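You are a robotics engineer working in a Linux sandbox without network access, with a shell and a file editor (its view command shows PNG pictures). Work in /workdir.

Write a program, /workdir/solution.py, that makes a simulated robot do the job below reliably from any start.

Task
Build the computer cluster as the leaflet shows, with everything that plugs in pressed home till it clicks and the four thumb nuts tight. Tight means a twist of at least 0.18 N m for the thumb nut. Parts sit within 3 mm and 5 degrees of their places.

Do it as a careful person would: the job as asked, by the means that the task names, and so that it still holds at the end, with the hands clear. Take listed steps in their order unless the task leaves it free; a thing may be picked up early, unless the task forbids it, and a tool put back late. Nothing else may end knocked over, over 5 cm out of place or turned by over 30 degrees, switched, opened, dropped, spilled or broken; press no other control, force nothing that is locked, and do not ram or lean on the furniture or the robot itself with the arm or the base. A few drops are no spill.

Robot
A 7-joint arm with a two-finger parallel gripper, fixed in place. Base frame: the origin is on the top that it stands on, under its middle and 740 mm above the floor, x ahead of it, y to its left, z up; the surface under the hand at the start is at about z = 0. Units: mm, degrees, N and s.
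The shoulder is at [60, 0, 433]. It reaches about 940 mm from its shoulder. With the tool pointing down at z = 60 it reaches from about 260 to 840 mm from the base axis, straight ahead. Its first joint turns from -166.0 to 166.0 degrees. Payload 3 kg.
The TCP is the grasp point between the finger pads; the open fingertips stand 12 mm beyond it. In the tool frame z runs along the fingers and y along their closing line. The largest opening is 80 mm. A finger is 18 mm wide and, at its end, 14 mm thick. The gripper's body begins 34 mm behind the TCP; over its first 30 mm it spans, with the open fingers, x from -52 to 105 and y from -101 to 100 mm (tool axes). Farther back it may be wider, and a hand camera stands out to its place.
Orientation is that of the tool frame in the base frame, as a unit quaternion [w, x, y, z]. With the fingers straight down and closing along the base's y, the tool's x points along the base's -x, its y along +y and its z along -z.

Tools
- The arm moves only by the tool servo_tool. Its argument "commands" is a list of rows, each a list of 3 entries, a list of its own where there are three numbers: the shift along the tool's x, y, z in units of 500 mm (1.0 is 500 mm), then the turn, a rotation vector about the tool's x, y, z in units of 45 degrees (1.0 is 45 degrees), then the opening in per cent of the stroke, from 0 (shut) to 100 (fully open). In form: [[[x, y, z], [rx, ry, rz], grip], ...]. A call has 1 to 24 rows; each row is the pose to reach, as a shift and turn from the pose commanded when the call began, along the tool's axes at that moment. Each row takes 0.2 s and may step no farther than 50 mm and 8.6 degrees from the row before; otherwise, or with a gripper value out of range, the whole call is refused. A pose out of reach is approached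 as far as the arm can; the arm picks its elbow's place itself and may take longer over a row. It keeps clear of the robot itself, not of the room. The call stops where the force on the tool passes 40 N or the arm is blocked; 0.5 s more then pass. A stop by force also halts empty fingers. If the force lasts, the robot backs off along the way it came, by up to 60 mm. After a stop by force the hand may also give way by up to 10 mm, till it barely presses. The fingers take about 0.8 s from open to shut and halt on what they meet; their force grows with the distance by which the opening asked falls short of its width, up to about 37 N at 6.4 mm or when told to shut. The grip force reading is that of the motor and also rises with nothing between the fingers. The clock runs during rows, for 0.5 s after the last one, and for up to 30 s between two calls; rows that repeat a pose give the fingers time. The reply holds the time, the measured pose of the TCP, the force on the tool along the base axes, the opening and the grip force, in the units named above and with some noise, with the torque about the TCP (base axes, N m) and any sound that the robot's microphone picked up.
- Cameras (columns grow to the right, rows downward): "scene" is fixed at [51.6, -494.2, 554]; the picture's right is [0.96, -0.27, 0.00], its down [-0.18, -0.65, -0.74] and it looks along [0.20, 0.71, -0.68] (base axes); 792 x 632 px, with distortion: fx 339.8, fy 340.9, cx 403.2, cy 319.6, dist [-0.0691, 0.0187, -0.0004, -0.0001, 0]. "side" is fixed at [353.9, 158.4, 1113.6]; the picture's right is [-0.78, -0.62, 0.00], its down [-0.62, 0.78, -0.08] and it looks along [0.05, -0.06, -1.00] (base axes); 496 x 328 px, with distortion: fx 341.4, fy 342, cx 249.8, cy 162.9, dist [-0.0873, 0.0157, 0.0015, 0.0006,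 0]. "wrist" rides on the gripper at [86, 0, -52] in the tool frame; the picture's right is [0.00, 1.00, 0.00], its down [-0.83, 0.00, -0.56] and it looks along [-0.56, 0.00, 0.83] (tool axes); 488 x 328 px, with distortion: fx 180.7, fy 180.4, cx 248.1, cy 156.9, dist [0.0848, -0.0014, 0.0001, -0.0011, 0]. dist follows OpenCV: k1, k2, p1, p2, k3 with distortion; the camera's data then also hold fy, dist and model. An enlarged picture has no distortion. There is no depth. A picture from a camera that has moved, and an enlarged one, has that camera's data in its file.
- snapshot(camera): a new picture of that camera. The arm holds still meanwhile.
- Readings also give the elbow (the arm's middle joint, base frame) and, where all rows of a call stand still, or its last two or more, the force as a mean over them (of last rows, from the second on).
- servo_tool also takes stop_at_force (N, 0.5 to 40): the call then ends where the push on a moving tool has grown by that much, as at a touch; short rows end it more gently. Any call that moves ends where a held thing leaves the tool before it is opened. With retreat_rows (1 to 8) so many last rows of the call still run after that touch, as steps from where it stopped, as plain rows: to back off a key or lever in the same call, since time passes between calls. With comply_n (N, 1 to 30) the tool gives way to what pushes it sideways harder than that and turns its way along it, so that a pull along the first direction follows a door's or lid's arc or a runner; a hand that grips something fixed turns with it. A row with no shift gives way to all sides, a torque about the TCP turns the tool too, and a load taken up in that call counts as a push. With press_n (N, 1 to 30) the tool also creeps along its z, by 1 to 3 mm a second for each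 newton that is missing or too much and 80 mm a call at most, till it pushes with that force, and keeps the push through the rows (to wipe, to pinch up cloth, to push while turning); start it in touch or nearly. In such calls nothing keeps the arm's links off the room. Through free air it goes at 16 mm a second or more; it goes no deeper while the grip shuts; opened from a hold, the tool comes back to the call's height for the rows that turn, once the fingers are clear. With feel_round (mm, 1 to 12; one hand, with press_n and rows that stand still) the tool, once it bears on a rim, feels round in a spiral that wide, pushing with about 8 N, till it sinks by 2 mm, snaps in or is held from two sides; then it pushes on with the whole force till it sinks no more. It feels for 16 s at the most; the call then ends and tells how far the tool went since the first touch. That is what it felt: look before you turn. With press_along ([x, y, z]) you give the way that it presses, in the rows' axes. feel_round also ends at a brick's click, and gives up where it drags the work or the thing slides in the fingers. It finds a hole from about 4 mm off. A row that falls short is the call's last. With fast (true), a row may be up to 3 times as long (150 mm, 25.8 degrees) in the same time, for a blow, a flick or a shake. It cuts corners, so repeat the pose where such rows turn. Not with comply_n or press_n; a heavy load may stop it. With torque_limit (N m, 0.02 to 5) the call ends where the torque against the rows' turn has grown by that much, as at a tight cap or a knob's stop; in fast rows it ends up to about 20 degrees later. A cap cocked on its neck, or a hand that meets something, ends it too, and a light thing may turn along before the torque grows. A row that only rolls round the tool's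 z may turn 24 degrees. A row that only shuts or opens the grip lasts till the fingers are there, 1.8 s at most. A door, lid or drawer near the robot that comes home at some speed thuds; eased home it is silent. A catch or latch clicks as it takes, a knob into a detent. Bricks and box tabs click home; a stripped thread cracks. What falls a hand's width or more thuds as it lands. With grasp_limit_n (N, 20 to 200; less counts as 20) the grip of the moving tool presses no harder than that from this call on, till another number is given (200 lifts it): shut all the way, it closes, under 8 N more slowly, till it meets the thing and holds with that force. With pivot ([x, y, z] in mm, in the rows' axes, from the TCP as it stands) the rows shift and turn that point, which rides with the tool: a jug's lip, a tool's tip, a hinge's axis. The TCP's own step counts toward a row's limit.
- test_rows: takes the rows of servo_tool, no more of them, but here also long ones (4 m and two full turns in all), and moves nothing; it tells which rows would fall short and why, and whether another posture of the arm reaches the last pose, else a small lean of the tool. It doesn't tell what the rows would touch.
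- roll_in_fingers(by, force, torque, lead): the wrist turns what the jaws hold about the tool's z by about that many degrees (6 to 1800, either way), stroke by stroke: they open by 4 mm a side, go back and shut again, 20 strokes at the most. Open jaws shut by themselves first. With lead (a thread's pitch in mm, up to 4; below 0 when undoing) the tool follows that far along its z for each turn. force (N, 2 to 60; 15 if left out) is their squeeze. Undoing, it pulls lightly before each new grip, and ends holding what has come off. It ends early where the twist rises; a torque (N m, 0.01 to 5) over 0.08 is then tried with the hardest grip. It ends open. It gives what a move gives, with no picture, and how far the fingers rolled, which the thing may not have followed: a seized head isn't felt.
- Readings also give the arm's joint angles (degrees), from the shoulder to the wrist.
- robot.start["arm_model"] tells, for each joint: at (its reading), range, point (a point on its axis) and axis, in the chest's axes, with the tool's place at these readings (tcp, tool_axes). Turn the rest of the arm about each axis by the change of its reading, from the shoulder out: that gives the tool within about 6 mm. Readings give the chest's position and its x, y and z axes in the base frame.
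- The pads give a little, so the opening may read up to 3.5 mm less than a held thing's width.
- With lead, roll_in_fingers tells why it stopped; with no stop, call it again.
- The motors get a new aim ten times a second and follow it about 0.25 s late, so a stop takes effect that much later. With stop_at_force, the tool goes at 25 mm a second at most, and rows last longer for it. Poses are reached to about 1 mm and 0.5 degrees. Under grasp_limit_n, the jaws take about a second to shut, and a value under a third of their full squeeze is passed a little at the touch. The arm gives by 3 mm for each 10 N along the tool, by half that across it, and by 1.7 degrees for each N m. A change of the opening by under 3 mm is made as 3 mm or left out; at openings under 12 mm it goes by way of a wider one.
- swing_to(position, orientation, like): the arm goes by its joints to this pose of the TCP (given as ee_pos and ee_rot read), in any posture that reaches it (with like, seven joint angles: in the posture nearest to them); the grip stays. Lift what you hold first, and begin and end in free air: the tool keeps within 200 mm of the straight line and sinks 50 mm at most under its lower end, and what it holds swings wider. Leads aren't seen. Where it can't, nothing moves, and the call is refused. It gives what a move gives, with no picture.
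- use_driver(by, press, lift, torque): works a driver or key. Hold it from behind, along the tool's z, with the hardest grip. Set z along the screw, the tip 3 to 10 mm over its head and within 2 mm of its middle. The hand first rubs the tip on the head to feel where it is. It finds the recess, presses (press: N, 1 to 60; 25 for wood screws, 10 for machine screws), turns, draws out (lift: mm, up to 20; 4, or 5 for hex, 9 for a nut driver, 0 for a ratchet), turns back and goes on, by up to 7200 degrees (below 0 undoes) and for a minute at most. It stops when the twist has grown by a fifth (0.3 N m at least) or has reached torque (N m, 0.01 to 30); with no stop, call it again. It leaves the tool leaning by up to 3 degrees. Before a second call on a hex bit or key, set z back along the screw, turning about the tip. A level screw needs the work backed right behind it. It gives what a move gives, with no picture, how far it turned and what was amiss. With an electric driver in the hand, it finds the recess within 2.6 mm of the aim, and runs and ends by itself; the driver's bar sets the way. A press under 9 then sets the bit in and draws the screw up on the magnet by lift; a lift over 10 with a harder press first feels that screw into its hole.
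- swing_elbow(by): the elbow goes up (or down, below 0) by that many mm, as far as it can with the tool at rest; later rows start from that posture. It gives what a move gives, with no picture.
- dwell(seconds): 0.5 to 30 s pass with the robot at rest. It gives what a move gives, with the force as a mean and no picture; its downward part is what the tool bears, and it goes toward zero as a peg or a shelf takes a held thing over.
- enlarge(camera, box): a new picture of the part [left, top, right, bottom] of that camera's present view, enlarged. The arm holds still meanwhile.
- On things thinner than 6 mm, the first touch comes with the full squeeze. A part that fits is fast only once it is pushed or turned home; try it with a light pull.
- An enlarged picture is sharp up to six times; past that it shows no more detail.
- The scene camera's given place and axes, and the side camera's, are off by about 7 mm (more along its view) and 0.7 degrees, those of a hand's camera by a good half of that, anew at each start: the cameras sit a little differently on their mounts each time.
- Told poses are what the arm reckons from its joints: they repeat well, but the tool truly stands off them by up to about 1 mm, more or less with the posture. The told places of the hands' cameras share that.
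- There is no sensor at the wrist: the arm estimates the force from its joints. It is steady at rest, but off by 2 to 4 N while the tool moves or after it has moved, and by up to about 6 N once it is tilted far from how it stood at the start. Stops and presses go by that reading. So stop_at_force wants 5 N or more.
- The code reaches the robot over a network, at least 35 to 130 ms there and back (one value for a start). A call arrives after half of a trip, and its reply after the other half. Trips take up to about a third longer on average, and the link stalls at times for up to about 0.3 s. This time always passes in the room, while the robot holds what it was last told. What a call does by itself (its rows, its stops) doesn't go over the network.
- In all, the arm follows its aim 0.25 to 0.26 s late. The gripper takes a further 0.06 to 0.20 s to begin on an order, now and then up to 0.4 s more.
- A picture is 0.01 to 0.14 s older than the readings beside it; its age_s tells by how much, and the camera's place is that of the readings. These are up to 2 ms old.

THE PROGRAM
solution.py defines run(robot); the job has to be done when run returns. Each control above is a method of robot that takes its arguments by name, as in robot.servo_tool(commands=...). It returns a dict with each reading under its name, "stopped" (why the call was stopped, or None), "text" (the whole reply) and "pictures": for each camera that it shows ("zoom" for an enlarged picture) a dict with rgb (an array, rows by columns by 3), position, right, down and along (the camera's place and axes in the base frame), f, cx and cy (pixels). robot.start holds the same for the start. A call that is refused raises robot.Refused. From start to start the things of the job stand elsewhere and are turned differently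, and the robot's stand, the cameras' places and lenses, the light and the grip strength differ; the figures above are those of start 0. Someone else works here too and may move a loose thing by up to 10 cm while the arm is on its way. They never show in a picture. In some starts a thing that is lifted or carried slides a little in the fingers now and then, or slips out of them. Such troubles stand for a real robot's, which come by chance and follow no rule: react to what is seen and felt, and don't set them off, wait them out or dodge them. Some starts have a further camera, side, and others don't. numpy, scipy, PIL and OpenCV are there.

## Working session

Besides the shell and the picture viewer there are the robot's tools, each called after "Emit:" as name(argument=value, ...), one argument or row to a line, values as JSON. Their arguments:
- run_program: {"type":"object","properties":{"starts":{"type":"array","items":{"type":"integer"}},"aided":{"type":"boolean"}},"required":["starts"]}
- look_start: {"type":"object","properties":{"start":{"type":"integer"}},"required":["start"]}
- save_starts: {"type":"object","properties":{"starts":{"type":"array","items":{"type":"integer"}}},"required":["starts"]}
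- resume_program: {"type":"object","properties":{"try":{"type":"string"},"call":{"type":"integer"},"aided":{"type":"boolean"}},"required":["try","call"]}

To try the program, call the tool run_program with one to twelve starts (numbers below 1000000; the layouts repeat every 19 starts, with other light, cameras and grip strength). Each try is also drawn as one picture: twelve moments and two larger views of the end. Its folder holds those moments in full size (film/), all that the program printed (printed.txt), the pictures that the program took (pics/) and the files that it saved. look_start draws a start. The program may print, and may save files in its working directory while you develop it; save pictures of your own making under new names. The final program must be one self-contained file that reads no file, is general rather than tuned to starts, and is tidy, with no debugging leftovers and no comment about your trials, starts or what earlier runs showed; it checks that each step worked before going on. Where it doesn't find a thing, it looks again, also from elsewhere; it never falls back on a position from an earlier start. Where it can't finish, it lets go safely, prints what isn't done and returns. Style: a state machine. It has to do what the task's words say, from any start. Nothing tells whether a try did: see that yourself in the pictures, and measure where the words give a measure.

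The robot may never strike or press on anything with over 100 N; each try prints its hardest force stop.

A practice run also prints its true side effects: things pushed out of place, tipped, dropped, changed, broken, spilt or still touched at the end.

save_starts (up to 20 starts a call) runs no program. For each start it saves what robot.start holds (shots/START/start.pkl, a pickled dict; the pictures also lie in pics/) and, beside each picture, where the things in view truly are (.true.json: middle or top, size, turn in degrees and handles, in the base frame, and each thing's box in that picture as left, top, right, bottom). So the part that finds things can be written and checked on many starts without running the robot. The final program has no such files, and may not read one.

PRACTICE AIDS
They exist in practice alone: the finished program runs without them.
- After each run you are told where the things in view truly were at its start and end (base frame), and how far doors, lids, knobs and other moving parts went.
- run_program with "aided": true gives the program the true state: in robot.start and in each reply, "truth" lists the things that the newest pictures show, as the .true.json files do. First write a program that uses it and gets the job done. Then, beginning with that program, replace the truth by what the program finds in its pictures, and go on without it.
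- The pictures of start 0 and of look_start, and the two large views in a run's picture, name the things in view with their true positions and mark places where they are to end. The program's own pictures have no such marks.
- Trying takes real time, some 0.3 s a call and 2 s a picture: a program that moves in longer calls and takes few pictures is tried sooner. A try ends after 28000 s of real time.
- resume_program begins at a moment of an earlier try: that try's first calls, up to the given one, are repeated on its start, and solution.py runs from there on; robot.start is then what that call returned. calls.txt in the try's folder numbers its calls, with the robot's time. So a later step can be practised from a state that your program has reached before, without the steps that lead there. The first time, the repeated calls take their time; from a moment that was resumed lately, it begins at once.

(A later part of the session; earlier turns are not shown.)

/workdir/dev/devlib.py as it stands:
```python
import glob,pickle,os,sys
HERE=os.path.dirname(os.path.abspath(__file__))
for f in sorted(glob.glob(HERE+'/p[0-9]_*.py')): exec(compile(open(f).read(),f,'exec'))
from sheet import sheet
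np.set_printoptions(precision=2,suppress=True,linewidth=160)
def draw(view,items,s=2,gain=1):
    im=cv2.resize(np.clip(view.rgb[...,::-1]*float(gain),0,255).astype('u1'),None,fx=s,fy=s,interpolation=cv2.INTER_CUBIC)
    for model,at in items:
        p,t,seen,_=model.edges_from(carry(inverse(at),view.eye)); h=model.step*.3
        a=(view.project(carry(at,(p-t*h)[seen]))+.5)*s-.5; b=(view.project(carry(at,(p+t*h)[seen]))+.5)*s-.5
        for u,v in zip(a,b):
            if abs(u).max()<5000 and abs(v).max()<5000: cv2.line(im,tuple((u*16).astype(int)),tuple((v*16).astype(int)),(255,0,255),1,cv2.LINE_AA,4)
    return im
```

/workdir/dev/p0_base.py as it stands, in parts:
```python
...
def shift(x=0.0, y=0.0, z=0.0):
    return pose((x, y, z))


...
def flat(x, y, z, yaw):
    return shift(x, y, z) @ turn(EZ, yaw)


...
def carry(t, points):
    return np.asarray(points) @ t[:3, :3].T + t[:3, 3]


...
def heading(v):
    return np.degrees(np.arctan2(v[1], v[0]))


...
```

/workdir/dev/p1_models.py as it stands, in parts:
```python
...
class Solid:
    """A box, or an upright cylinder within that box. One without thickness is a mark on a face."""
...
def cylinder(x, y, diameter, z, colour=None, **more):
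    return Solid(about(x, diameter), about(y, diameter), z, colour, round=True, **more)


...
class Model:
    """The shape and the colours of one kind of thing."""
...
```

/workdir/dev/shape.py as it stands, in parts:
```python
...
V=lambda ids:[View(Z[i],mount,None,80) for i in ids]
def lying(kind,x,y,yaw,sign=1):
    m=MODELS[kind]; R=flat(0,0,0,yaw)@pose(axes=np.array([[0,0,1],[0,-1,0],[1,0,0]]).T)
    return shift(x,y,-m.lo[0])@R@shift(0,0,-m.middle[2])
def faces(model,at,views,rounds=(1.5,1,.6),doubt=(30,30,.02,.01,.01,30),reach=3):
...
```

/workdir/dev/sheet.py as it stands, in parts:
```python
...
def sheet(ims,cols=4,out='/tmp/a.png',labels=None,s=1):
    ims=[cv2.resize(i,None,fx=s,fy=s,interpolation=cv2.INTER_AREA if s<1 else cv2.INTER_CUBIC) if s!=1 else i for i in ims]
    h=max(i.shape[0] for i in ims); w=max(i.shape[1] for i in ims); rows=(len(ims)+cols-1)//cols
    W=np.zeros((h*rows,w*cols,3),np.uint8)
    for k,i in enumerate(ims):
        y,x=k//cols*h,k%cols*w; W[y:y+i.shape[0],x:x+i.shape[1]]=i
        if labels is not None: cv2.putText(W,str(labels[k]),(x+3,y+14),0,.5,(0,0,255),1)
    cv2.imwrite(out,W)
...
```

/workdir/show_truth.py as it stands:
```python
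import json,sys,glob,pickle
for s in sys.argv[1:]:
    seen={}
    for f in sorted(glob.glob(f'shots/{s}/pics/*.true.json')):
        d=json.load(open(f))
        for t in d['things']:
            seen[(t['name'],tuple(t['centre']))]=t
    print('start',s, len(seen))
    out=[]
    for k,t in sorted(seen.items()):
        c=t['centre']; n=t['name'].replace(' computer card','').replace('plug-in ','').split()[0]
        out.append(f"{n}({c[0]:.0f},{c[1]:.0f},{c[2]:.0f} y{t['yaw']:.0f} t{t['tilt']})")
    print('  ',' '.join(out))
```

View /tmp/a.png

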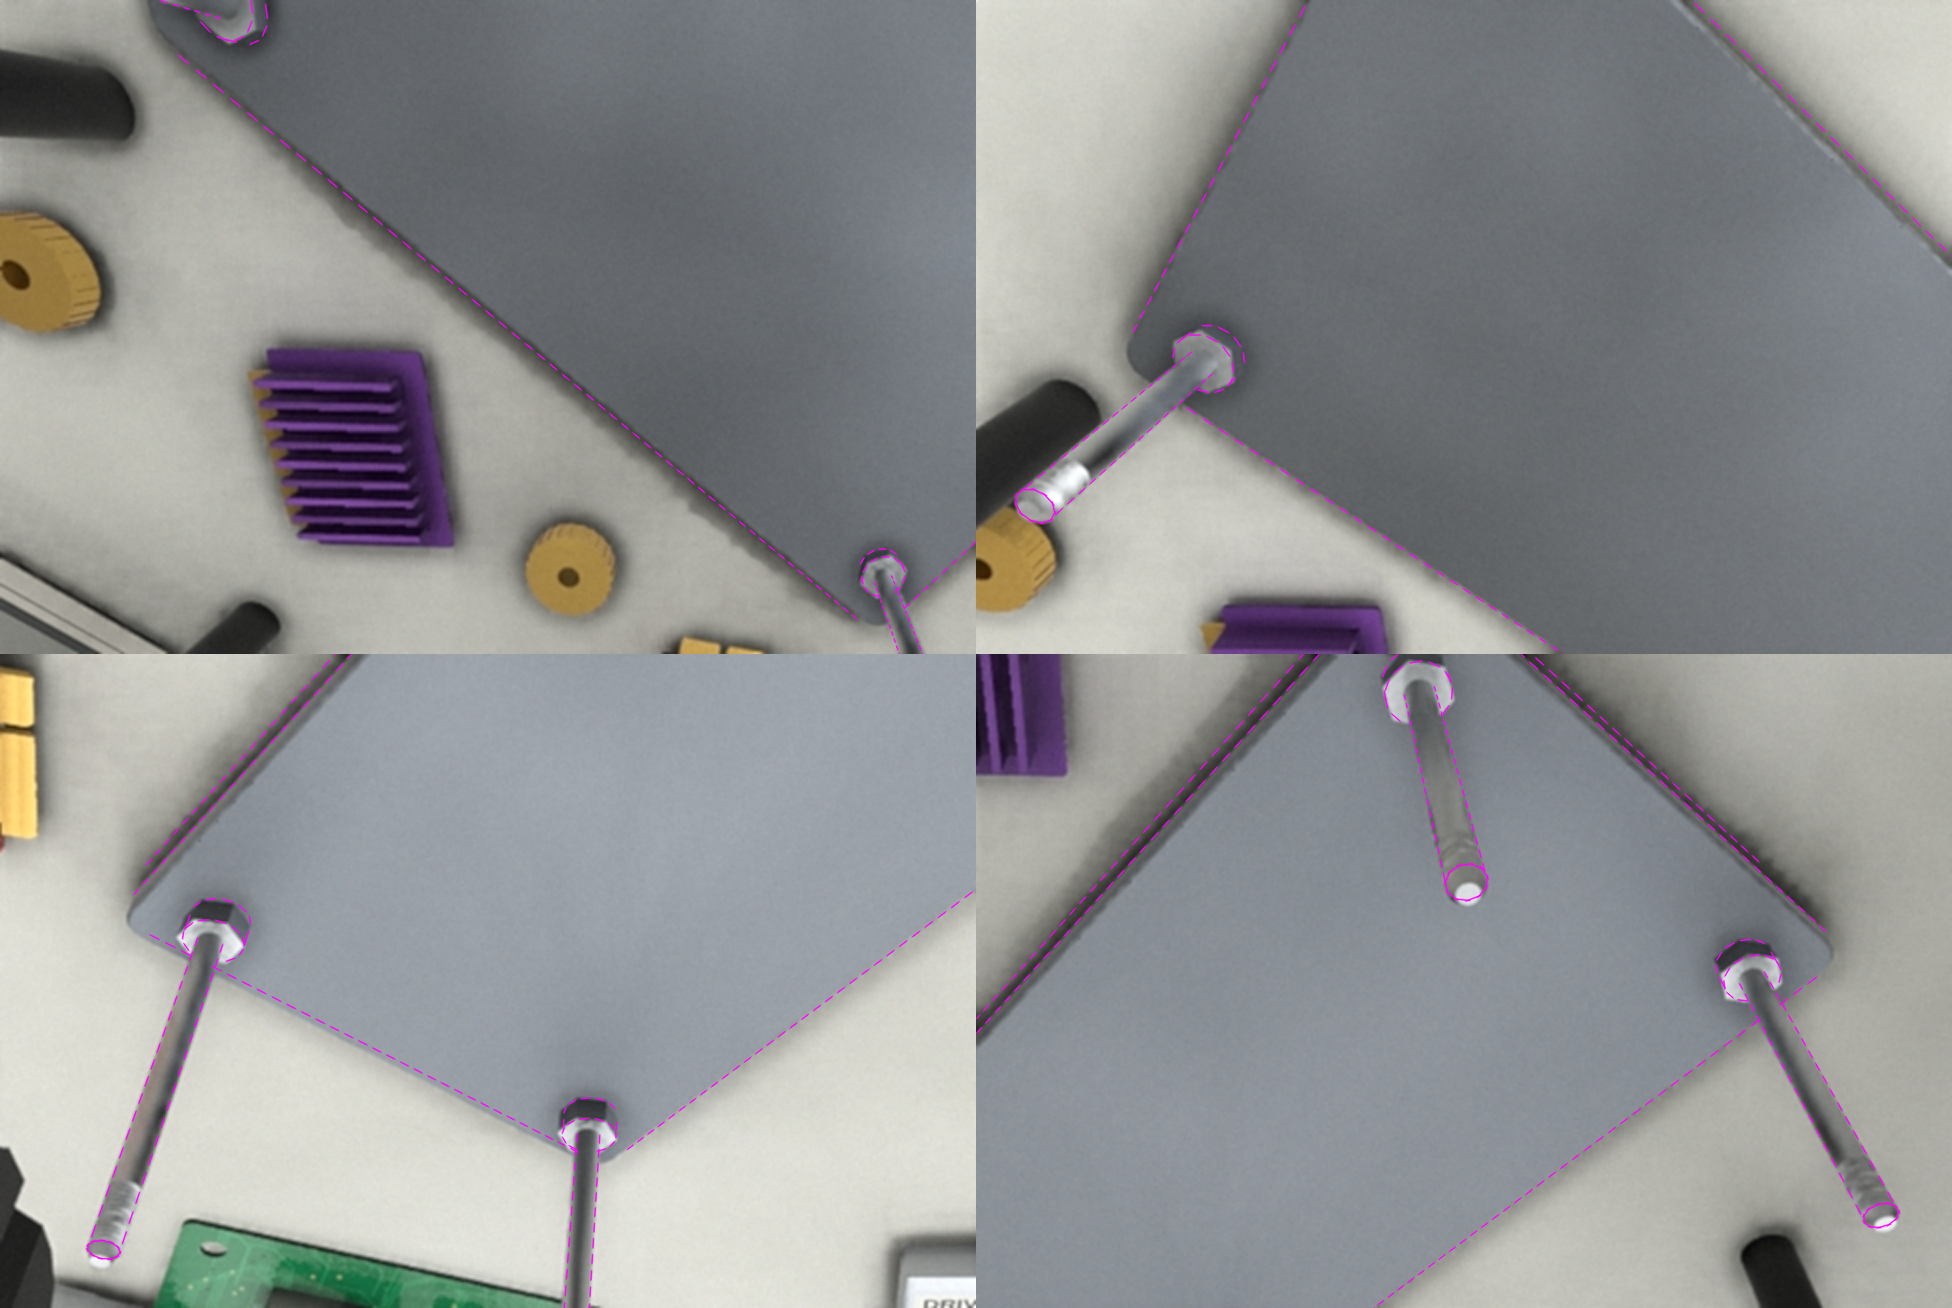

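```bash
cd /workdir/dev; cat > /tmp/s2.py <<'E'
import sys; sys.path.insert(0,'/workdir/dev')
from shape import *
def base(h,d,sx,sy,seat):
    solids = [Solid((-sx, sx), (-sy, sy), (0, h), "steel", corner=8)]
    for x, y in STUDS:
        solids += [cylinder(x, y, 12.4, (h, seat)), cylinder(x, y, d, (seat, 76)),cylinder(x, y, 6, (76, 88)),cylinder(x,y,3.4,91.5)]
    return Model(solids, 4)
ids=[24,25,27,28,30,31,32,33]
m,at=faces(base(10,5,118,68,16),flat(375.6,-23,0,-135.1),V(ids),rounds=(1,.6,.4),reach=3)
m=Model([Solid((-116, 116), (-55, 55), (0, 4), "dark", corner=6)]+MODELS['power tray'].solids[1:],6)
m,at=faces(m,flat(257.6,-305.2,0,-135.15),V([63,64,66,67,69,70,71]),rounds=(1,.6,.4),reach=2)
m,at=faces(MODELS['card tray'],flat(676,96,0,-137.3),V([54,55,57,58,59,60]),rounds=(1,.6,.4),reach=5)
ims=[]
for kind,at,ids in [('drive',lying('drive',323,181,87),[16,18,19,20,21]),('red',lying('red',536,-38,-17),[34,36,37,38,39]),('nut',flat(475,-83,8,0),[46,48,49,50,51])]:
    ims+=[draw(v,[(MODELS[kind],at)],1) for v in V(ids[:4])]
ims+=[v.rgb[...,::-1] for v in V([72,73,74,75,76])]
sheet(ims,4)
print([(i,z['tag']) for i,z in enumerate(Z) if i>70])
E
python3 /tmp/s2.py; cd ..; python3 show_truth.py 8; cat shots/8/pics/000_scene.true.json | head -c 1500
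```

```text
support 0.47 pose [375.13 -22.48  -0.  ] -135.53
   steel mid [ 0.86 -0.26] size [234.71 135.91] x -116.49 118.22 z 1.6 9.57
   None mid [-100.41  -50.41] size [12.76 12.76] x -106.79 -94.03 z 10.49 16.22
   None mid [-100.71  -50.79] size [5.67 5.67] x -103.54 -97.87 z 16.0 76.7
   None mid [-100.67  -50.26] size [5.21 5.21] x -103.28 -98.06 z 74.88 87.17
   mark mid [-100.78  -50.37] size [3.66 3.66] x -102.61 -98.95 z 90.39 90.39
   None mid [-101.35   51.37] size [12.87 12.87] x -107.78 -94.91 z 10.12 15.82
   None mid [-101.6   51.9] size [5.42 5.42] x -104.31 -98.89 z 16.15 76.32
   None mid [-101.29   51.91] size [6.02 6.02] x -104.3 -98.28 z 76.13 88.03
   mark mid [-101.23   51.63] size [3.48 3.48] x -102.97 -99.49 z 90.03 90.03
   None mid [101.64 -49.04] size [12.54 12.54] x 95.37 107.91 z 10.02 16.01
   None mid [101.68 -49.11] size [3.89 3.89] x 99.73 103.62 z 14.74 76.08
   None mid [101.91 -49.89] size [4.35 4.35] x 99.74 104.09 z 75.89 88.93
   mark mid [101.94 -50.49] size [1.98 1.98] x 100.95 102.93 z 90.85 90.85
   None mid [100.85  53.17] size [12.77 12.77] x 94.46 107.23 z 10.43 16.19
   None mid [101.28  53.33] size [5.78 5.78] x 98.39 104.17 z 16.0 76.61
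   None mid [101.08  51.14] size [5.23 5.23] x 98.47 103.7 z 76.83 86.89
   mark mid [100.75  51.12] size [3.3 3.3] x 99.1 102.4 z 92.1 92.1
support 0.66 pose [ 257.41 -305.34   -0.01] -135.14
   dark mid [ 0.06 -0.05] size [232.84 110.48] x -116.36 116.48 z 2.24 2.98
   dark mid [93.88 23.98] size [26.03 43.96] x 80.87 106.9 z 4.27 13.98
   mark mid [93.89 23.94] size [ 5.4  27.79] x 91.18 96.59 z 14.17 14.17
   dark mid [ 93.99 -30.01] size [13.83 25.92] x 87.08 100.91 z 4.17 13.9
   mark mid [ 93.91 -30.  ] size [ 2.23 18.  ] x 92.8 95.02 z 14.25 14.25
   None mid [-94.11  28.01] size [5.8 5.8] x -97.01 -91.2 z 4.49 17.31
   None mid [-48.05  28.  ] size [5.67 5.67] x -50.88 -45.21 z 4.55 17.38
   None mid [-2.2  27.59] size [5.12 5.12] x -4.76 0.36 z 4.39 17.2
   None mid [43.9  27.54] size [5.47 5.47] x 41.17 46.64 z 4.89 17.63
support 0.8 pose [676.85  93.62  -0.01] -137.46
   dark mid [0.14 0.03] size [196.74 122.03] x -98.23 98.5 z 2.2 3.1
   dark mid [-72.14  26.03] size [30.18 62.23] x -87.23 -57.05 z 4.27 13.62
   mark mid [-72.21  26.2 ] size [ 3.12 46.8 ] x -73.77 -70.65 z 13.73 13.73
   dark mid [-72.19 -37.89] size [20.15 36.12] x -82.27 -62.12 z 4.14 13.66
   mark mid [-72.23 -37.95] size [ 4.24 21.54] x -74.35 -70.11 z 13.79 13.79
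   dark mid [-24.1   26.15] size [30.21 62.05] x -39.2 -8.99 z 4.28 13.64
   mark mid [-24.11  26.2 ] size [ 2.98 46.8 ] x -25.6 -22.62 z 13.78 13.78
   dark mid [-24.09 -37.89] size [20.14 35.99] x -34.16 -14.02 z 4.19 13.81
   mark mid [-24.06 -37.94] size [ 4.16 21.67] x -26.15 -21.98 z 13.84 13.84
   dark mid [23.92 26.22] size [30.27 61.94] x 8.78 39.06 z 3.99 13.63
   mark mid [24.02 26.2 ] size [ 3.18 46.8 ] x 22.43 25.61 z 13.9 13.9
   dark mid [ 24.06 -37.92] size [20.19 36.12] x 13.97 34.15 z 3.92 13.75
   mark mid [ 24.11 -37.94] size [ 4.07 21.72] x 22.08 26.15 z 13.98 13.98
   dark mid [72.15 26.22] size [30.03 61.93] x 57.13 87.17 z 3.78 13.74
   mark mid [72.21 26.2 ] size [ 3.12 46.8 ] x 70.65 73.76 z 14.12 14.12
   dark mid [ 72.21 -37.91] size [19.88 36.07] x 62.27 82.15 z 3.85 14.02
   mark mid [ 72.15 -37.96] size [ 4.36 21.76] x 69.98 74.33 z 14.19 14.19
[(71, 'tray2'), (72, 'power'), (73, 'fuse'), (74, 'fuse'), (75, 'fuse'), (76, 'fuse'), (77, 'fan'), (78, 'snap'), (79, 'fan_h'), (80, 'fan_h'), (81, 'fan'), (82, 'fan_h'), (83, 'fan_h'), (84, 'fan'), (85, 'fan_h'), (86, 'fan_h')]
start 8 16
   blue(763,3,8 y-156 t90) carrier(521,258,6 y-116 t0) fan(147,-206,12 y-131 t0) drive(323,181,5 y87 t90) drive(562,179,6 y-26 t93) drive(611,273,6 y-26 t90) drive(800,42,5 y-59 t90) fuse(137,-472,3 y85 t90) power(320,-394,10 y-120 t90) purple(439,-141,8 y84 t90) red(536,-38,8 y-17 t90) spacer(246,47,30 y172 t0) spacer(284,-437,30 y-70 t0) spacer(354,-175,30 y-143 t0) spacer(491,-194,30 y-117 t0) yellow(809,114,8 y17 t88)
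{"time_s": 0.0, "things": [{"name": "carrier board", "centre": [521.0, 258.0, 6.0], "size": [222.0, 122.0, 12.0], "yaw": -116.0, "tilt": 0, "foot_top_z": [0.0, 12.0], "box": [173, 371, 325, 510]}, {"name": "spacer tube", "centre": [246.0, 47.0, 30.0], "size": [15.0, 15.0, 60.0], "yaw": 172.0, "tilt": 0, "foot_top_z": [0.0, 60.0], "box": [422, 334, 432, 360]}, {"name": "spacer tube", "centre": [354.0, -175.0, 30.0], "size": [15.0, 15.0, 60.0], "yaw": -143.0, "tilt": 0, "foot_top_z": [0.0, 60.0], "box": [389, 261, 396, 285]}, {"name": "spacer tube", "centre": [491.0, -194.0, 30.0], "size": [15.0, 15.0, 60.0], "yaw": -117.0, "tilt": 0, "foot_top_z": [0.0, 60.0], "box": [336, 251, 346, 275]}, {"name": "spacer tube", "centre": [284.0, -437.0, 30.0], "size": [15.0, 15.0, 60.0], "yaw": -70.0, "tilt": 0, "foot_top_z": [0.0, 60.0], "box": [428, 212, 435, 232]}, {"name": "fan deck", "centre": [147.0, -206.0, 12.0], "size": [222.0, 122.0, 23.0], "yaw": -131.0, "tilt": 0, "foot_top_z": [0.0, 23.0], "box": [428, 257, 511, 316]}, {"name": "red computer card", "centre": [536.0, -38.0, 8.0], "size": [16.0, 56.0, 49.0], "yaw": -17.0, "tilt": 90, "foot_top_z": [0.0, 16.0], "box": [288, 299, 318, 321]}, {"name": "plug-in drive", "centre": [800.0, 42.0, 5.0], "size": [10.0, 30.0, 42.0], "yaw": -59.0, "tilt": 90, "foot_top_z": [0.0, 10.0], "box": [170, 315, 193, 328]}, {"name": "yellow computer card", "centre": [809.0, 114.0, 8.0], "size": [16.0, 56.0, 49.0], "yaw": 17.0, "tilt": 88, "foot_top_z"
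```

View /tmp/a.png

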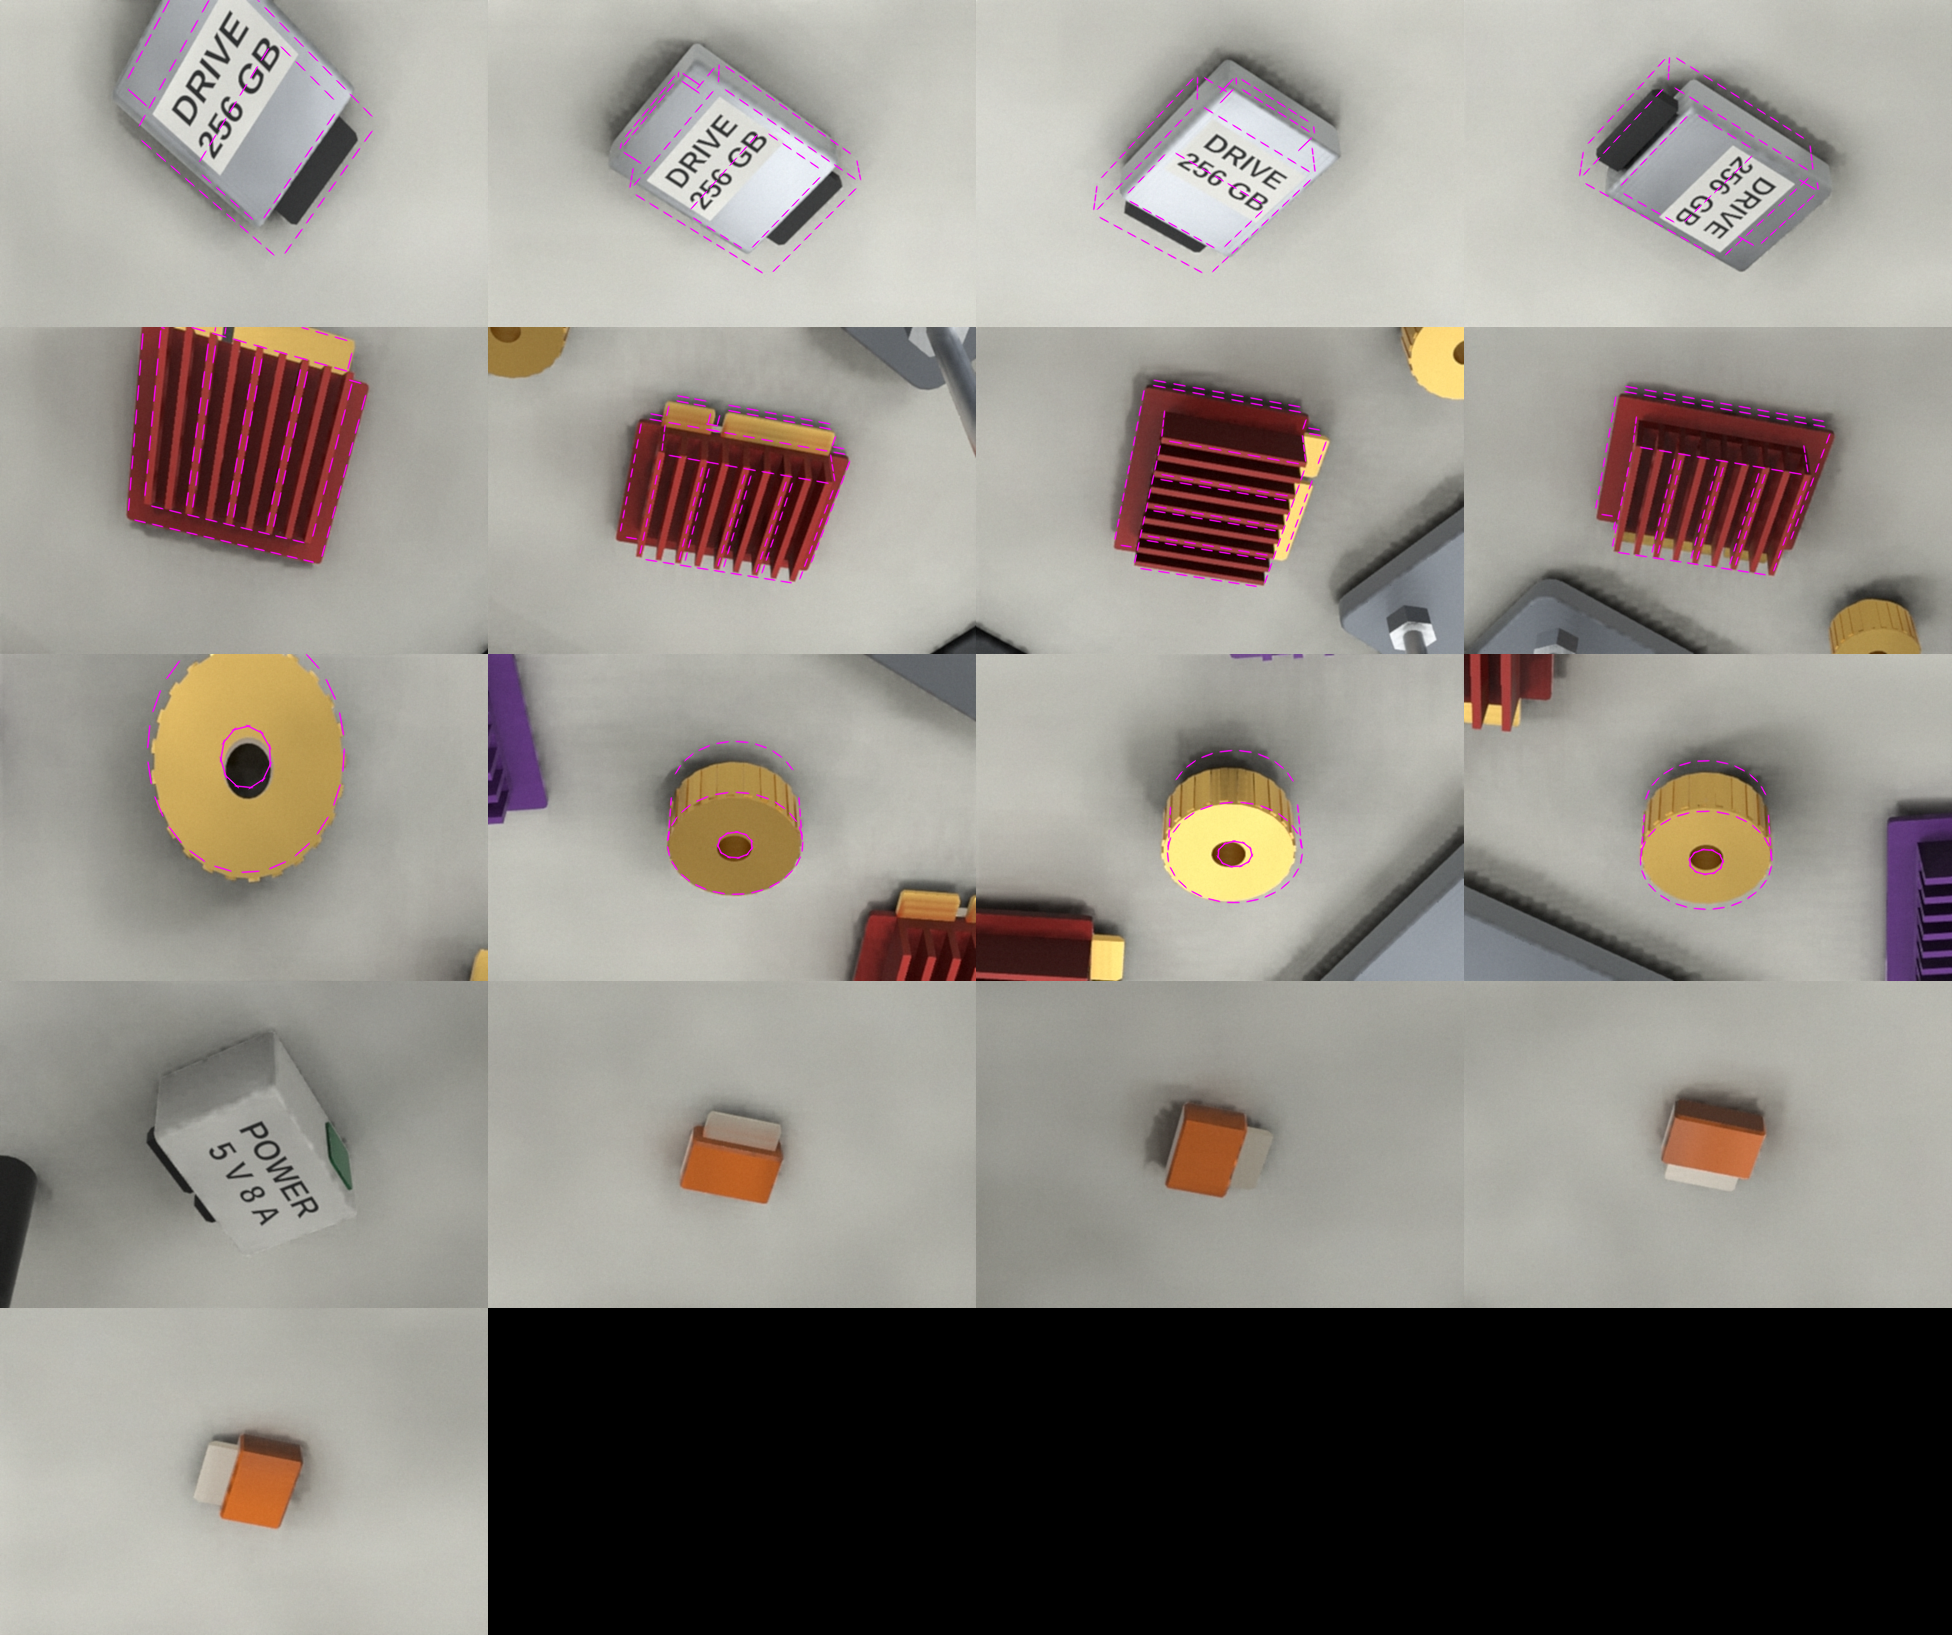

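```bash
cd /workdir/dev; cat > /tmp/s2.py <<'E'
import sys; sys.path.insert(0,'/workdir/dev')
from shape import *
import shape
def show(m):
    for s in m.solids:
        if s.edges: print('     ',s.lo,s.hi)
LY=(.02,30,30,30,.01,.01)
ims=[]
def go(m,at,ids,doubt=LY,**k):
    sys.stdout=open('/dev/null','w'); m,at=faces(m,at,V(ids),doubt=doubt,**k); sys.stdout=sys.__stdout__; print(carry(at,m.middle),heading(at[:3,2])); show(m)
    ims.extend(draw(v,[(m,at)],1) for v in V(ids[-4:]))
go(MODELS['drive'],lying('drive',323,181,267),[16,18,19,20,21],rounds=(.8,.5,.3))
go(MODELS['red'],lying('red',536,-38,-17),[34,36,37,38,39],rounds=(.8,.5,.3))
go(Model([cylinder(0, 0, 26, (-4, 8), "brass"), cylinder(0, 0, 6, 8)], 3),flat(475,-83,8,0),[46,48,49,50,51],doubt=LEVEL,rounds=(.8,.5,.3))
go(MODELS['fuse'],lying('fuse',137,-472,85),[73,74,75,76],rounds=(.8,.5,.3))
go(MODELS['fuse'],lying('fuse',137,-472,265),[73,74,75,76],rounds=(.8,.5,.3))
def base(h,d,sx,sy,seat):
    solids = [Solid((-sx, sx), (-sy, sy), (1, h), "steel", corner=8)]
    for x, y in STUDS:
        solids += [cylinder(x, y, 12.7, (h, seat)), cylinder(x, y, d, (seat, 76)),cylinder(x, y, 6, (76, 87.5)),cylinder(x,y,3.4,90.2)]
    return Model(solids, 4)
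ids=[24,25,27,28,30,31,32,33]
m,at=faces(base(10,5.5,118,68,16),flat(375.6,-23.3,0,-135.1)@shift(0,.5),V(ids),rounds=(.6,.4),reach=1)
sheet(ims,4)
E
python3 /tmp/s2.py
```

```text
[321.77 180.68   4.9 ] -92.96001228307644
      [ -4.7  -13.98   0.18] [ 4.51 14.91 36.18]
      [ 0.06 -9.3  -6.23] [ 0.11 10.68  0.86]
      [  5.06 -11.63  12.22] [ 5.06 12.79 28.33]
[535.58 -38.64   8.  ] -17.11048899118595
      [  1.95 -21.99  -0.09] [14.44 22.08 35.9 ]
      [ -0.83 -27.86  -0.13] [ 3.42 28.09 41.87]
      [ -0.24 -22.29  -7.3 ] [ 2.38  8.92 -0.  ]
      [-0.05  9.39 -7.42] [ 2.54 22.5  -0.  ]
      [ 14.58 -11.53  -0.  ] [14.58 -9.67 36.  ]
      [14.63 -0.94  0.  ] [14.63  0.98 36.  ]
      [14.65  9.69  0.  ] [14.65 11.62 36.  ]
[476.2  -83.18  10.42] 130.0408777309037
      [-12.8  -12.74  -3.11] [12.6  12.66  7.95]
      [-3.38 -3.29  7.94] [3.07 3.15 7.94]
[ 136.24 -472.38    3.19] 86.49610069823042
      [-2.85 -9.48 -0.09] [ 2.43  9.55 13.52]
      [-3.23 -9.27 -5.47] [3.6  9.13 0.43]
[ 136.21 -472.31    3.15] -94.31375158418173
      [-3.31 -9.18  0.04] [ 3.59  9.2  12.94]
      [ 0.85 -8.3  -6.13] [0.89 8.24 0.62]
support 0.54 pose [376.12 -24.06  -0.  ] -135.08
   steel mid [0.39 0.24] size [234.65 136.21] x -116.94 117.71 z -0.58 9.11
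   None mid [-101.22  -51.47] size [12.72 12.72] x -107.58 -94.86 z 10.39 16.21
   None mid [-101.47  -51.46] size [5.27 5.27] x -104.1 -98.83 z 16.0 75.91
   None mid [-101.42  -51.34] size [5.28 5.28] x -104.06 -98.78 z 75.05 87.17
   mark mid [-101.53  -51.3 ] size [3.67 3.67] x -103.36 -99.69 z 90.34 90.34
   None mid [-101.36   50.34] size [12.87 12.87] x -107.79 -94.92 z 10.08 15.81
   None mid [-101.61   50.88] size [5.41 5.41] x -104.31 -98.9 z 16.14 76.19
   None mid [-101.29   50.89] size [6.01 6.01] x -104.3 -98.28 z 76.13 88.02
   mark mid [-101.22   50.65] size [3.45 3.45] x -102.95 -99.5 z 90.03 90.03
   None mid [101.   -51.12] size [12.2 12.2] x 94.9 107.1 z 10.27 16.35
   None mid [100.97 -51.13] size [5.35 5.35] x 98.3 103.64 z 16.0 76.32
   None mid [100.97 -51.09] size [6.23 6.23] x 97.85 104.08 z 76.44 87.95
   mark mid [100.96 -51.09] size [3.49 3.49] x 99.22 102.71 z 90.07 90.07
   None mid [100.84  50.61] size [12.73 12.73] x 94.47 107.2 z 10.27 16.21
   None mid [101.3   50.72] size [5.74 5.74] x 98.43 104.17 z 16.0 76.44
   None mid [101.04  50.72] size [6.14 6.14] x 97.97 104.11 z 76.5 87.36
   mark mid [101.    50.52] size [3.57 3.57] x 99.21 102.78 z 89.76 89.76
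```

View /tmp/a.png

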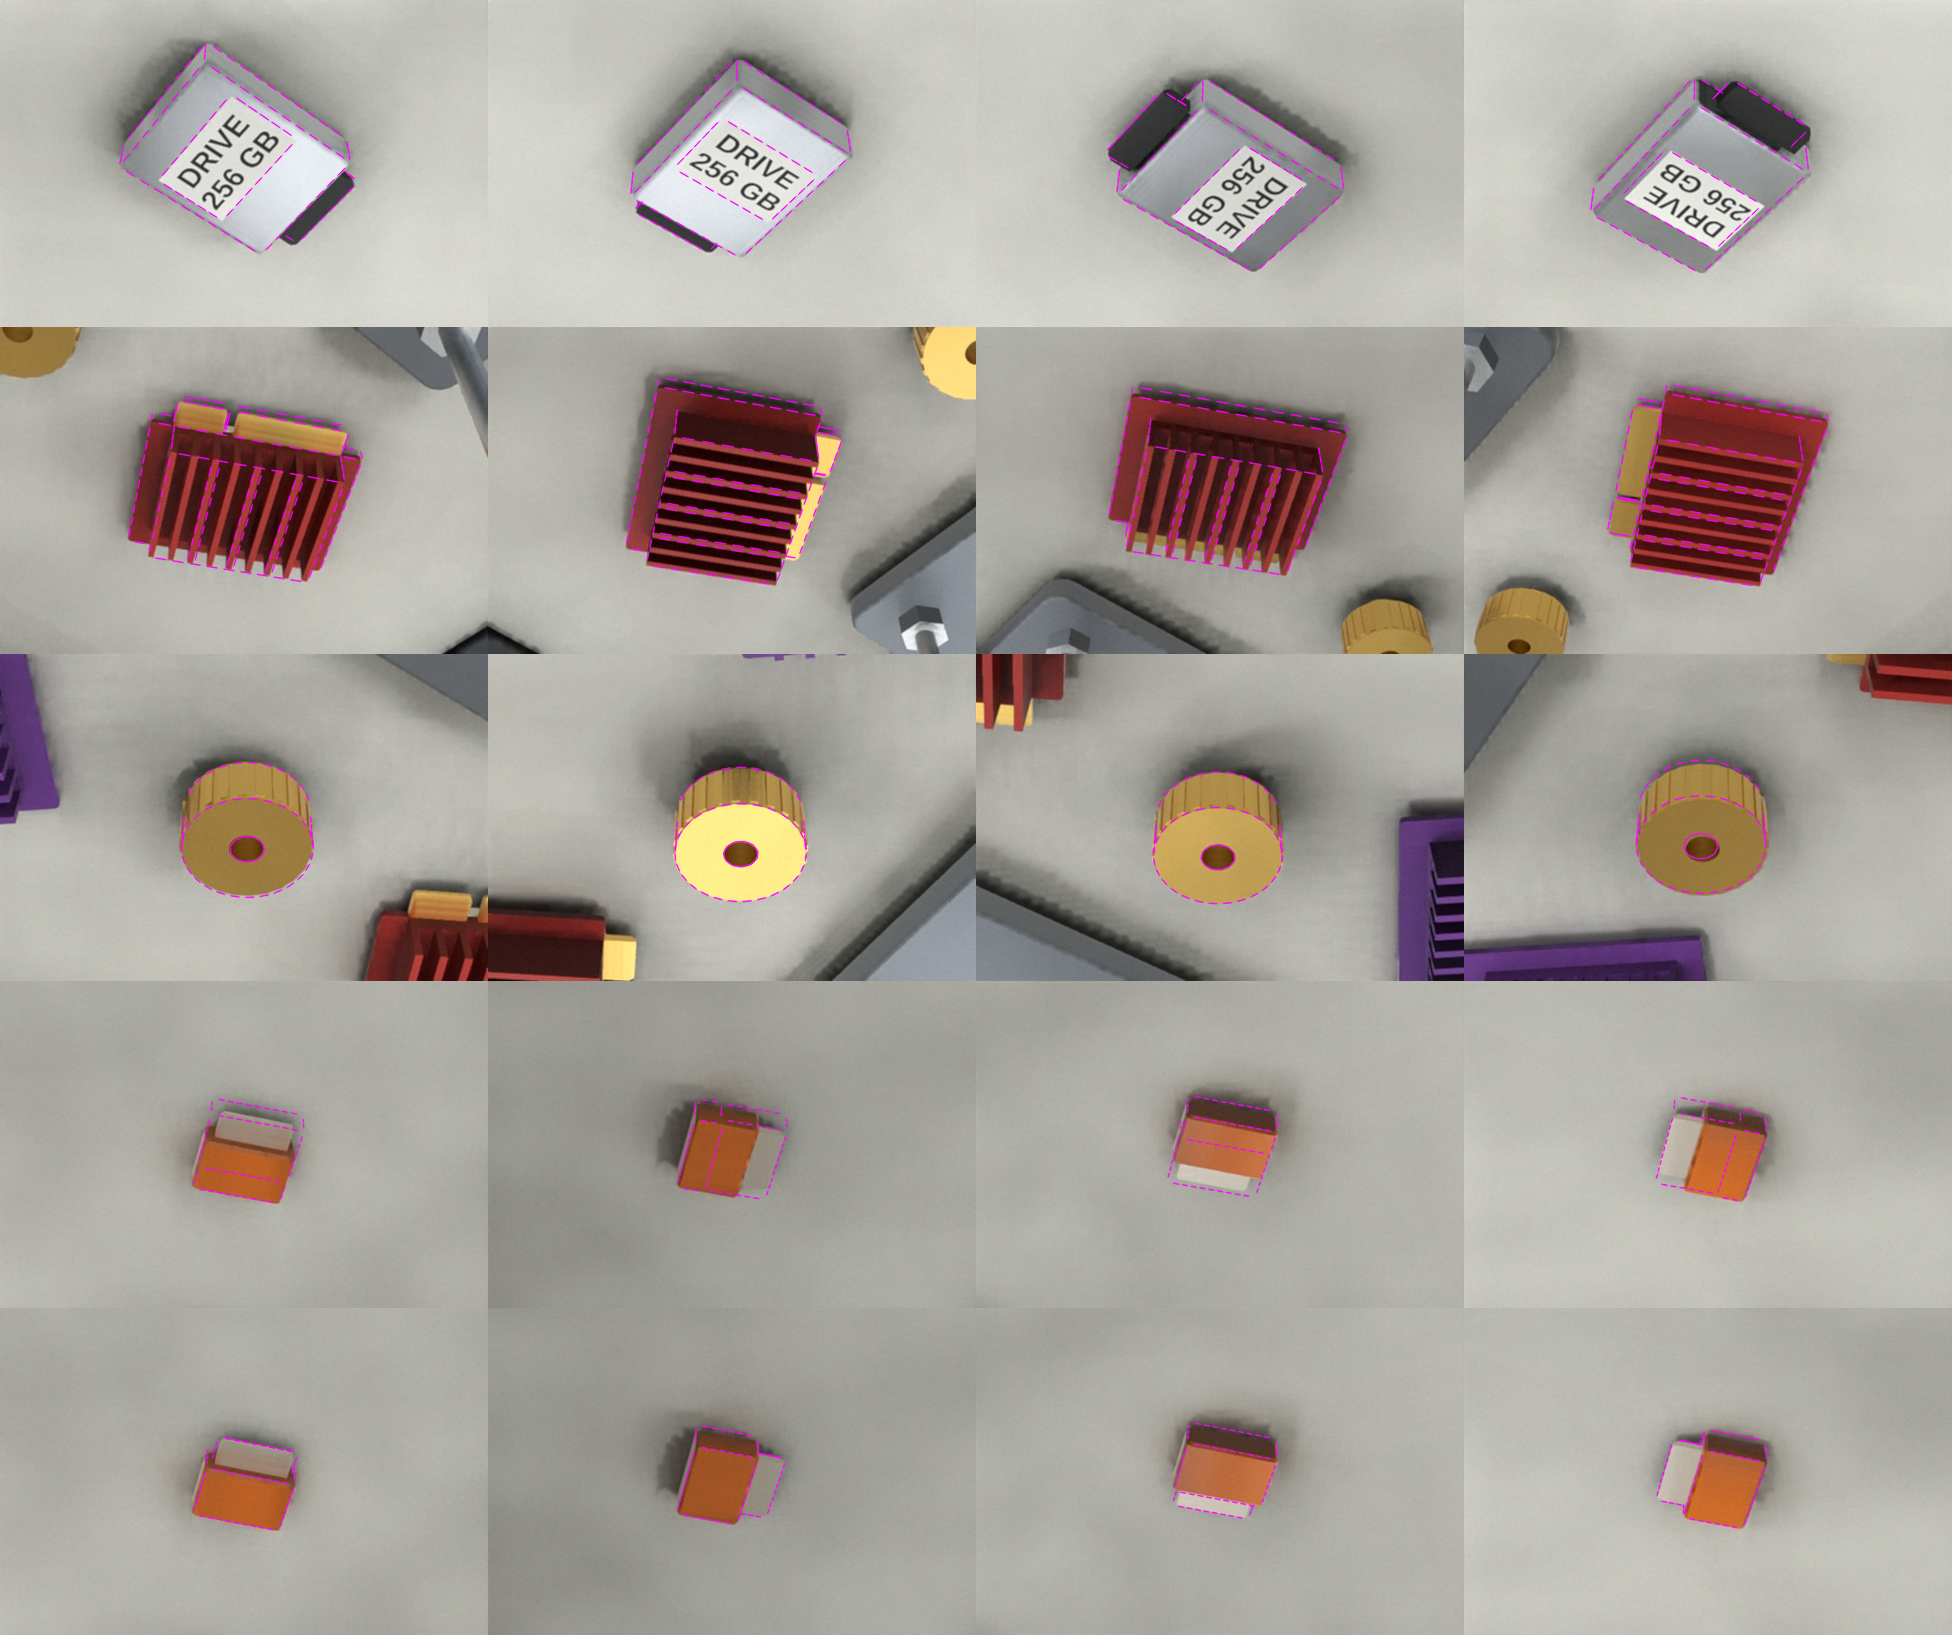

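```bash
cd /workdir; python3 show_truth.py $(seq 0 18) | sed 's/ t90)/)/g; s/ t0)/ up)/g'
```

```text
start 0 16
   blue(455,-101,8 y140) carrier(629,271,6 y-137 up) fan(190,-113,12 y-142 up) drive(360,223,5 y-63) drive(417,293,5 y65) drive(520,324,5 y14) drive(873,75,5 y134) fuse(78,-242,3 y-178) power(368,-331,10 y-32) purple(636,31,8 y139 t93) red(587,-33,8 y-149) spacer(274,39,30 y78 up) spacer(430,-266,7 y49) spacer(469,-354,30 y-46 up) spacer(517,-157,30 y167 up) yellow(648,67,15 y54 t65)
start 1 16
   blue(382,90,8 y174) carrier(126,445,6 y-168 up) fan(248,-114,12 y-90 up) drive(187,583,5 y146) drive(405,192,5 y-146) drive(450,71,5 y-37) drive(592,412,5 y23) fuse(372,2,3 y-136) power(471,-60,10 y-172) purple(468,273,8 y134) red(279,297,11 y105 t80) spacer(183,184,30 y27 up) spacer(203,-278,30 y114 up) spacer(386,143,30 y87 up) spacer(472,13,30 y153 up) yellow(375,545,8 y77 t93)
start 2 16
   blue(393,64,8 y56) carrier(174,440,6 y-107 up) fan(217,-116,12 y-94 up) drive(103,443,6 y163) drive(118,344,7 y-110) drive(131,229,5 y-118) drive(397,183,5 y10) fuse(475,42,3 y18) power(401,-43,14 y8) purple(443,572,8 y155) red(348,546,8 y90) spacer(200,-264,30 y-155 up) spacer(327,8,30 y8 up) spacer(397,255,30 y-17 up) spacer(579,-251,30 y-36 up) yellow(444,309,8 y-90 t89)
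start 3 16
   blue(529,607,8 y100) carrier(167,629,6 y-113 up) fan(217,65,12 y-111 up) drive(119,391,5 y148) drive(213,567,9 y-31 t103) drive(313,741,5 y-50) drive(392,449,5 y28) fuse(387,193,5 y90 t80) power(546,-82,10 y-56) purple(403,756,8 y90 t92) red(392,635,26 y0 t55) spacer(427,300,30 y55 up) spacer(467,222,30 y-157 up) spacer(500,275,30 y-61 up) spacer(553,52,30 y-106 up) yellow(459,469,8 y-172)
start 4 16
   blue(483,507,8 y-5 t92) carrier(249,664,6 y-87 up) fan(235,84,12 y-106 up) drive(171,352,5 y16) drive(282,606,16 y93 t83) drive(440,416,5 y-30) drive(474,579,11 y-30 t106) fuse(350,-132,3 y-131) power(561,66,10 y-2) purple(531,674,8 y146 t99) red(367,765,8 y-159) spacer(292,-174,30 y-13 up) spacer(415,159,34 y108 up) spacer(481,121,30 y-179 up) spacer(492,208,30 y84 up) yellow(489,677,15 y146 t82)
start 5 16
   blue(169,189,8 y93) carrier(193,410,6 y39 up) fan(146,-254,12 y-104 up) drive(153,468,9 y98 t102) drive(206,412,16 y129 t92) drive(386,212,5 y-130) drive(458,143,5 y-11) fuse(548,-258,3 y25) power(462,-393,10 y57) purple(471,97,8 y94) red(494,484,8 y59) spacer(253,-415,30 y-150 up) spacer(338,-231,34 y78 up) spacer(414,-259,34 y14 up) spacer(463,-92,30 y130 up) yellow(410,409,32 y-43 up)
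start 6 16
   blue(488,77,8 y3 t89) carrier(121,332,6 y-40 up) fan(159,-322,12 y-93 up) drive(142,269,17 y132) drive(204,253,6 y-40 t85) drive(331,308,11 y177 t107) drive(478,324,7 y0 t92) fuse(257,-393,3 y92) power(364,-405,15 y78 t94) purple(402,98,8 y-162 t94) red(379,345,8 y89) spacer(305,-225,30 y-1 up) spacer(374,-366,34 y174 up) spacer(477,-29,30 y43 up) spacer(485,-401,7 y-93) yellow(529,308,8 y-141)
start 7 16
   blue(481,-92,8 y-3) carrier(396,249,6 y-128 up) fan(129,-183,12 y-129 up) drive(315,216,15 y-38 t113) drive(347,260,16 y52 t83) drive(457,136,5 y-137) drive(549,26,5 y118) fuse(214,-236,3 y-45) power(158,-411,12 y-135 t86) purple(823,128,8 y26) red(554,-127,8 y161) spacer(20,-323,30 y-178 up) spacer(254,80,30 y47 up) spacer(353,-428,30 y144 up) spacer(412,-384,30 y-24 up) yellow(724,239,8 y60)
start 8 16
   blue(763,3,8 y-156) carrier(521,258,6 y-116 up) fan(147,-206,12 y-131 up) drive(323,181,5 y87) drive(562,179,6 y-26 t93) drive(611,273,6 y-26) drive(800,42,5 y-59) fuse(137,-472,3 y85) power(320,-394,10 y-120) purple(439,-141,8 y84) red(536,-38,8 y-17) spacer(246,47,30 y172 up) spacer(284,-437,30 y-70 up) spacer(354,-175,30 y-143 up) spacer(491,-194,30 y-117 up) yellow(809,114,8 y17 t88)
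start 9 16
   blue(437,139,8 y-100) carrier(224,361,6 y-100 up) fan(169,-254,12 y-111 up) drive(152,373,6 y170 t89) drive(286,241,5 y148) drive(386,198,5 y10) drive(432,84,5 y140) fuse(291,-408,3 y-160) power(573,-308,10 y-26) purple(412,459,8 y141) red(525,308,8 y47) spacer(302,-303,30 y158 up) spacer(352,-434,30 y179 up) spacer(385,-160,34 y104 up) spacer(443,-233,34 y-34 up) yellow(503,457,8 y-160)
start 10 16
   blue(443,151,8 y150 t91) carrier(161,365,6 y-50 up) fan(134,-232,12 y-98 up) drive(171,261,7 y-153) drive(299,348,5 y-124) drive(365,494,5 y-2) drive(619,372,5 y154) fuse(284,-380,3 y83) power(409,-44,10 y-39) purple(460,44,8 y20) red(390,78,8 y-17) spacer(275,-323,30 y-113 up) spacer(286,-261,30 y138 up) spacer(312,-128,30 y94 up) spacer(466,-430,30 y50 up) yellow(451,198,16 y91 t76)
start 11 16
   blue(493,589,8 y172) carrier(208,531,6 y-91 up) fan(229,-35,12 y-94 up) drive(197,435,14 y85 t104) drive(224,577,17 y-105) drive(330,528,8 y-180 t93) drive(406,744,5 y-26) fuse(395,200,3 y120) power(448,174,10 y172) purple(336,745,8 y156) red(369,647,8 y93 t89) spacer(185,314,30 y-36 up) spacer(345,-227,30 y-54 up) spacer(435,344,30 y52 up) spacer(448,16,34 y-80 up) yellow(420,286,8 y-164)
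start 12 16
   blue(281,414,8 y174 t88) carrier(135,343,6 y-8 up) fan(188,-249,12 y-62 up) drive(247,232,5 y-89) drive(276,320,5 y-70) drive(452,-24,5 y-133) drive(458,244,7 y-77 t93) fuse(609,-210,3 y-16) power(539,-276,10 y-59) purple(463,136,8 y65) red(392,125,8 y-43) spacer(347,-387,30 y-45 up) spacer(355,-183,34 y-26 up) spacer(399,-21,30 y137 up) spacer(434,-132,34 y-115 up) yellow(316,210,8 y46)
start 13 16
   blue(185,90,8 y166) carrier(219,427,6 y-113 up) fan(152,-256,12 y-102 up) drive(169,237,5 y-94) drive(296,412,8 y155 t93) drive(301,476,13 y157 t61) drive(401,175,5 y-135) fuse(291,-114,3 y113) power(392,-451,10 y-155) purple(457,449,8 y21 t92) red(358,480,9 y65 t99) spacer(295,-238,30 y150 up) spacer(388,35,30 y77 up) spacer(439,83,30 y66 up) spacer(477,5,30 y-47 up) yellow(460,150,8 y160)
start 14 16
   blue(438,4,8 y154) carrier(86,293,6 y-165 up) fan(175,-261,12 y-79 up) drive(249,445,5 y-95) drive(297,286,5 y105) drive(365,509,5 y93) drive(431,202,5 y-161) fuse(311,-404,3 y-144) power(397,-128,14 y25) purple(509,392,8 y9) red(413,125,8 y72) spacer(361,-292,34 y116 up) spacer(439,-265,34 y178 up) spacer(495,-227,7 y89) spacer(564,-236,30 y0 up) yellow(519,322,8 y1)
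start 15 16
   blue(622,23,8 y-111 t89) carrier(537,323,6 y-147 up) fan(186,-119,12 y-136 up) drive(450,345,6 y123 t88) drive(560,258,6 y-57) drive(757,213,8 y44 t95) drive(822,288,5 y58) fuse(444,-52,3 y-57) power(454,-126,10 y137) purple(681,62,12 y-24 t93) red(722,289,8 y45) spacer(80,-250,30 y2 up) spacer(344,-399,30 y57 up) spacer(399,-141,30 y150 up) spacer(514,18,30 y128 up) yellow(822,177,8 y-90)
start 16 16
   blue(503,695,8 y-37) carrier(197,613,6 y-85 up) fan(198,81,12 y-91 up) drive(153,512,7 y151) drive(268,582,6 y5 t89) drive(283,769,5 y43) drive(401,477,5 y2) fuse(561,79,3 y147) power(205,-110,10 y-23) purple(382,577,29 y130 t35) red(400,403,8 y132) spacer(349,170,34 y-14 up) spacer(359,60,34 y64 up) spacer(366,-64,30 y-134 up) spacer(575,26,30 y52 up) yellow(490,599,8 y0)
start 17 16
   blue(453,578,8 y69 t92) carrier(66,358,6 y13 up) fan(190,-144,12 y-83 up) drive(83,289,9 y-92 t101) drive(214,551,5 y37) drive(440,396,21 y89 t63) drive(440,518,19 y-175) fuse(418,43,3 y-68) power(383,-161,14 y7) purple(406,193,8 y142) red(467,126,8 y33) spacer(302,-3,30 y-132 up) spacer(347,-324,30 y-23 up) spacer(353,-57,34 y63 up) spacer(476,-253,30 y153 up) yellow(524,473,8 y84)
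start 18 16
   blue(453,-12,8 y174) carrier(248,335,6 y-88 up) fan(184,-213,12 y-110 up) drive(263,381,17 y-90) drive(324,382,7 y-180 t83) drive(333,450,5 y29) drive(559,309,5 y-59) fuse(446,-403,3 y-175) power(398,-361,12 y-87 t88) purple(406,174,8 y40) red(307,199,8 y-81) spacer(375,-25,30 y-81 up) spacer(394,-212,34 y128 up) spacer(462,-192,30 y86 up) spacer(572,-346,30 y132 up) yellow(413,463,8 y-14)
```

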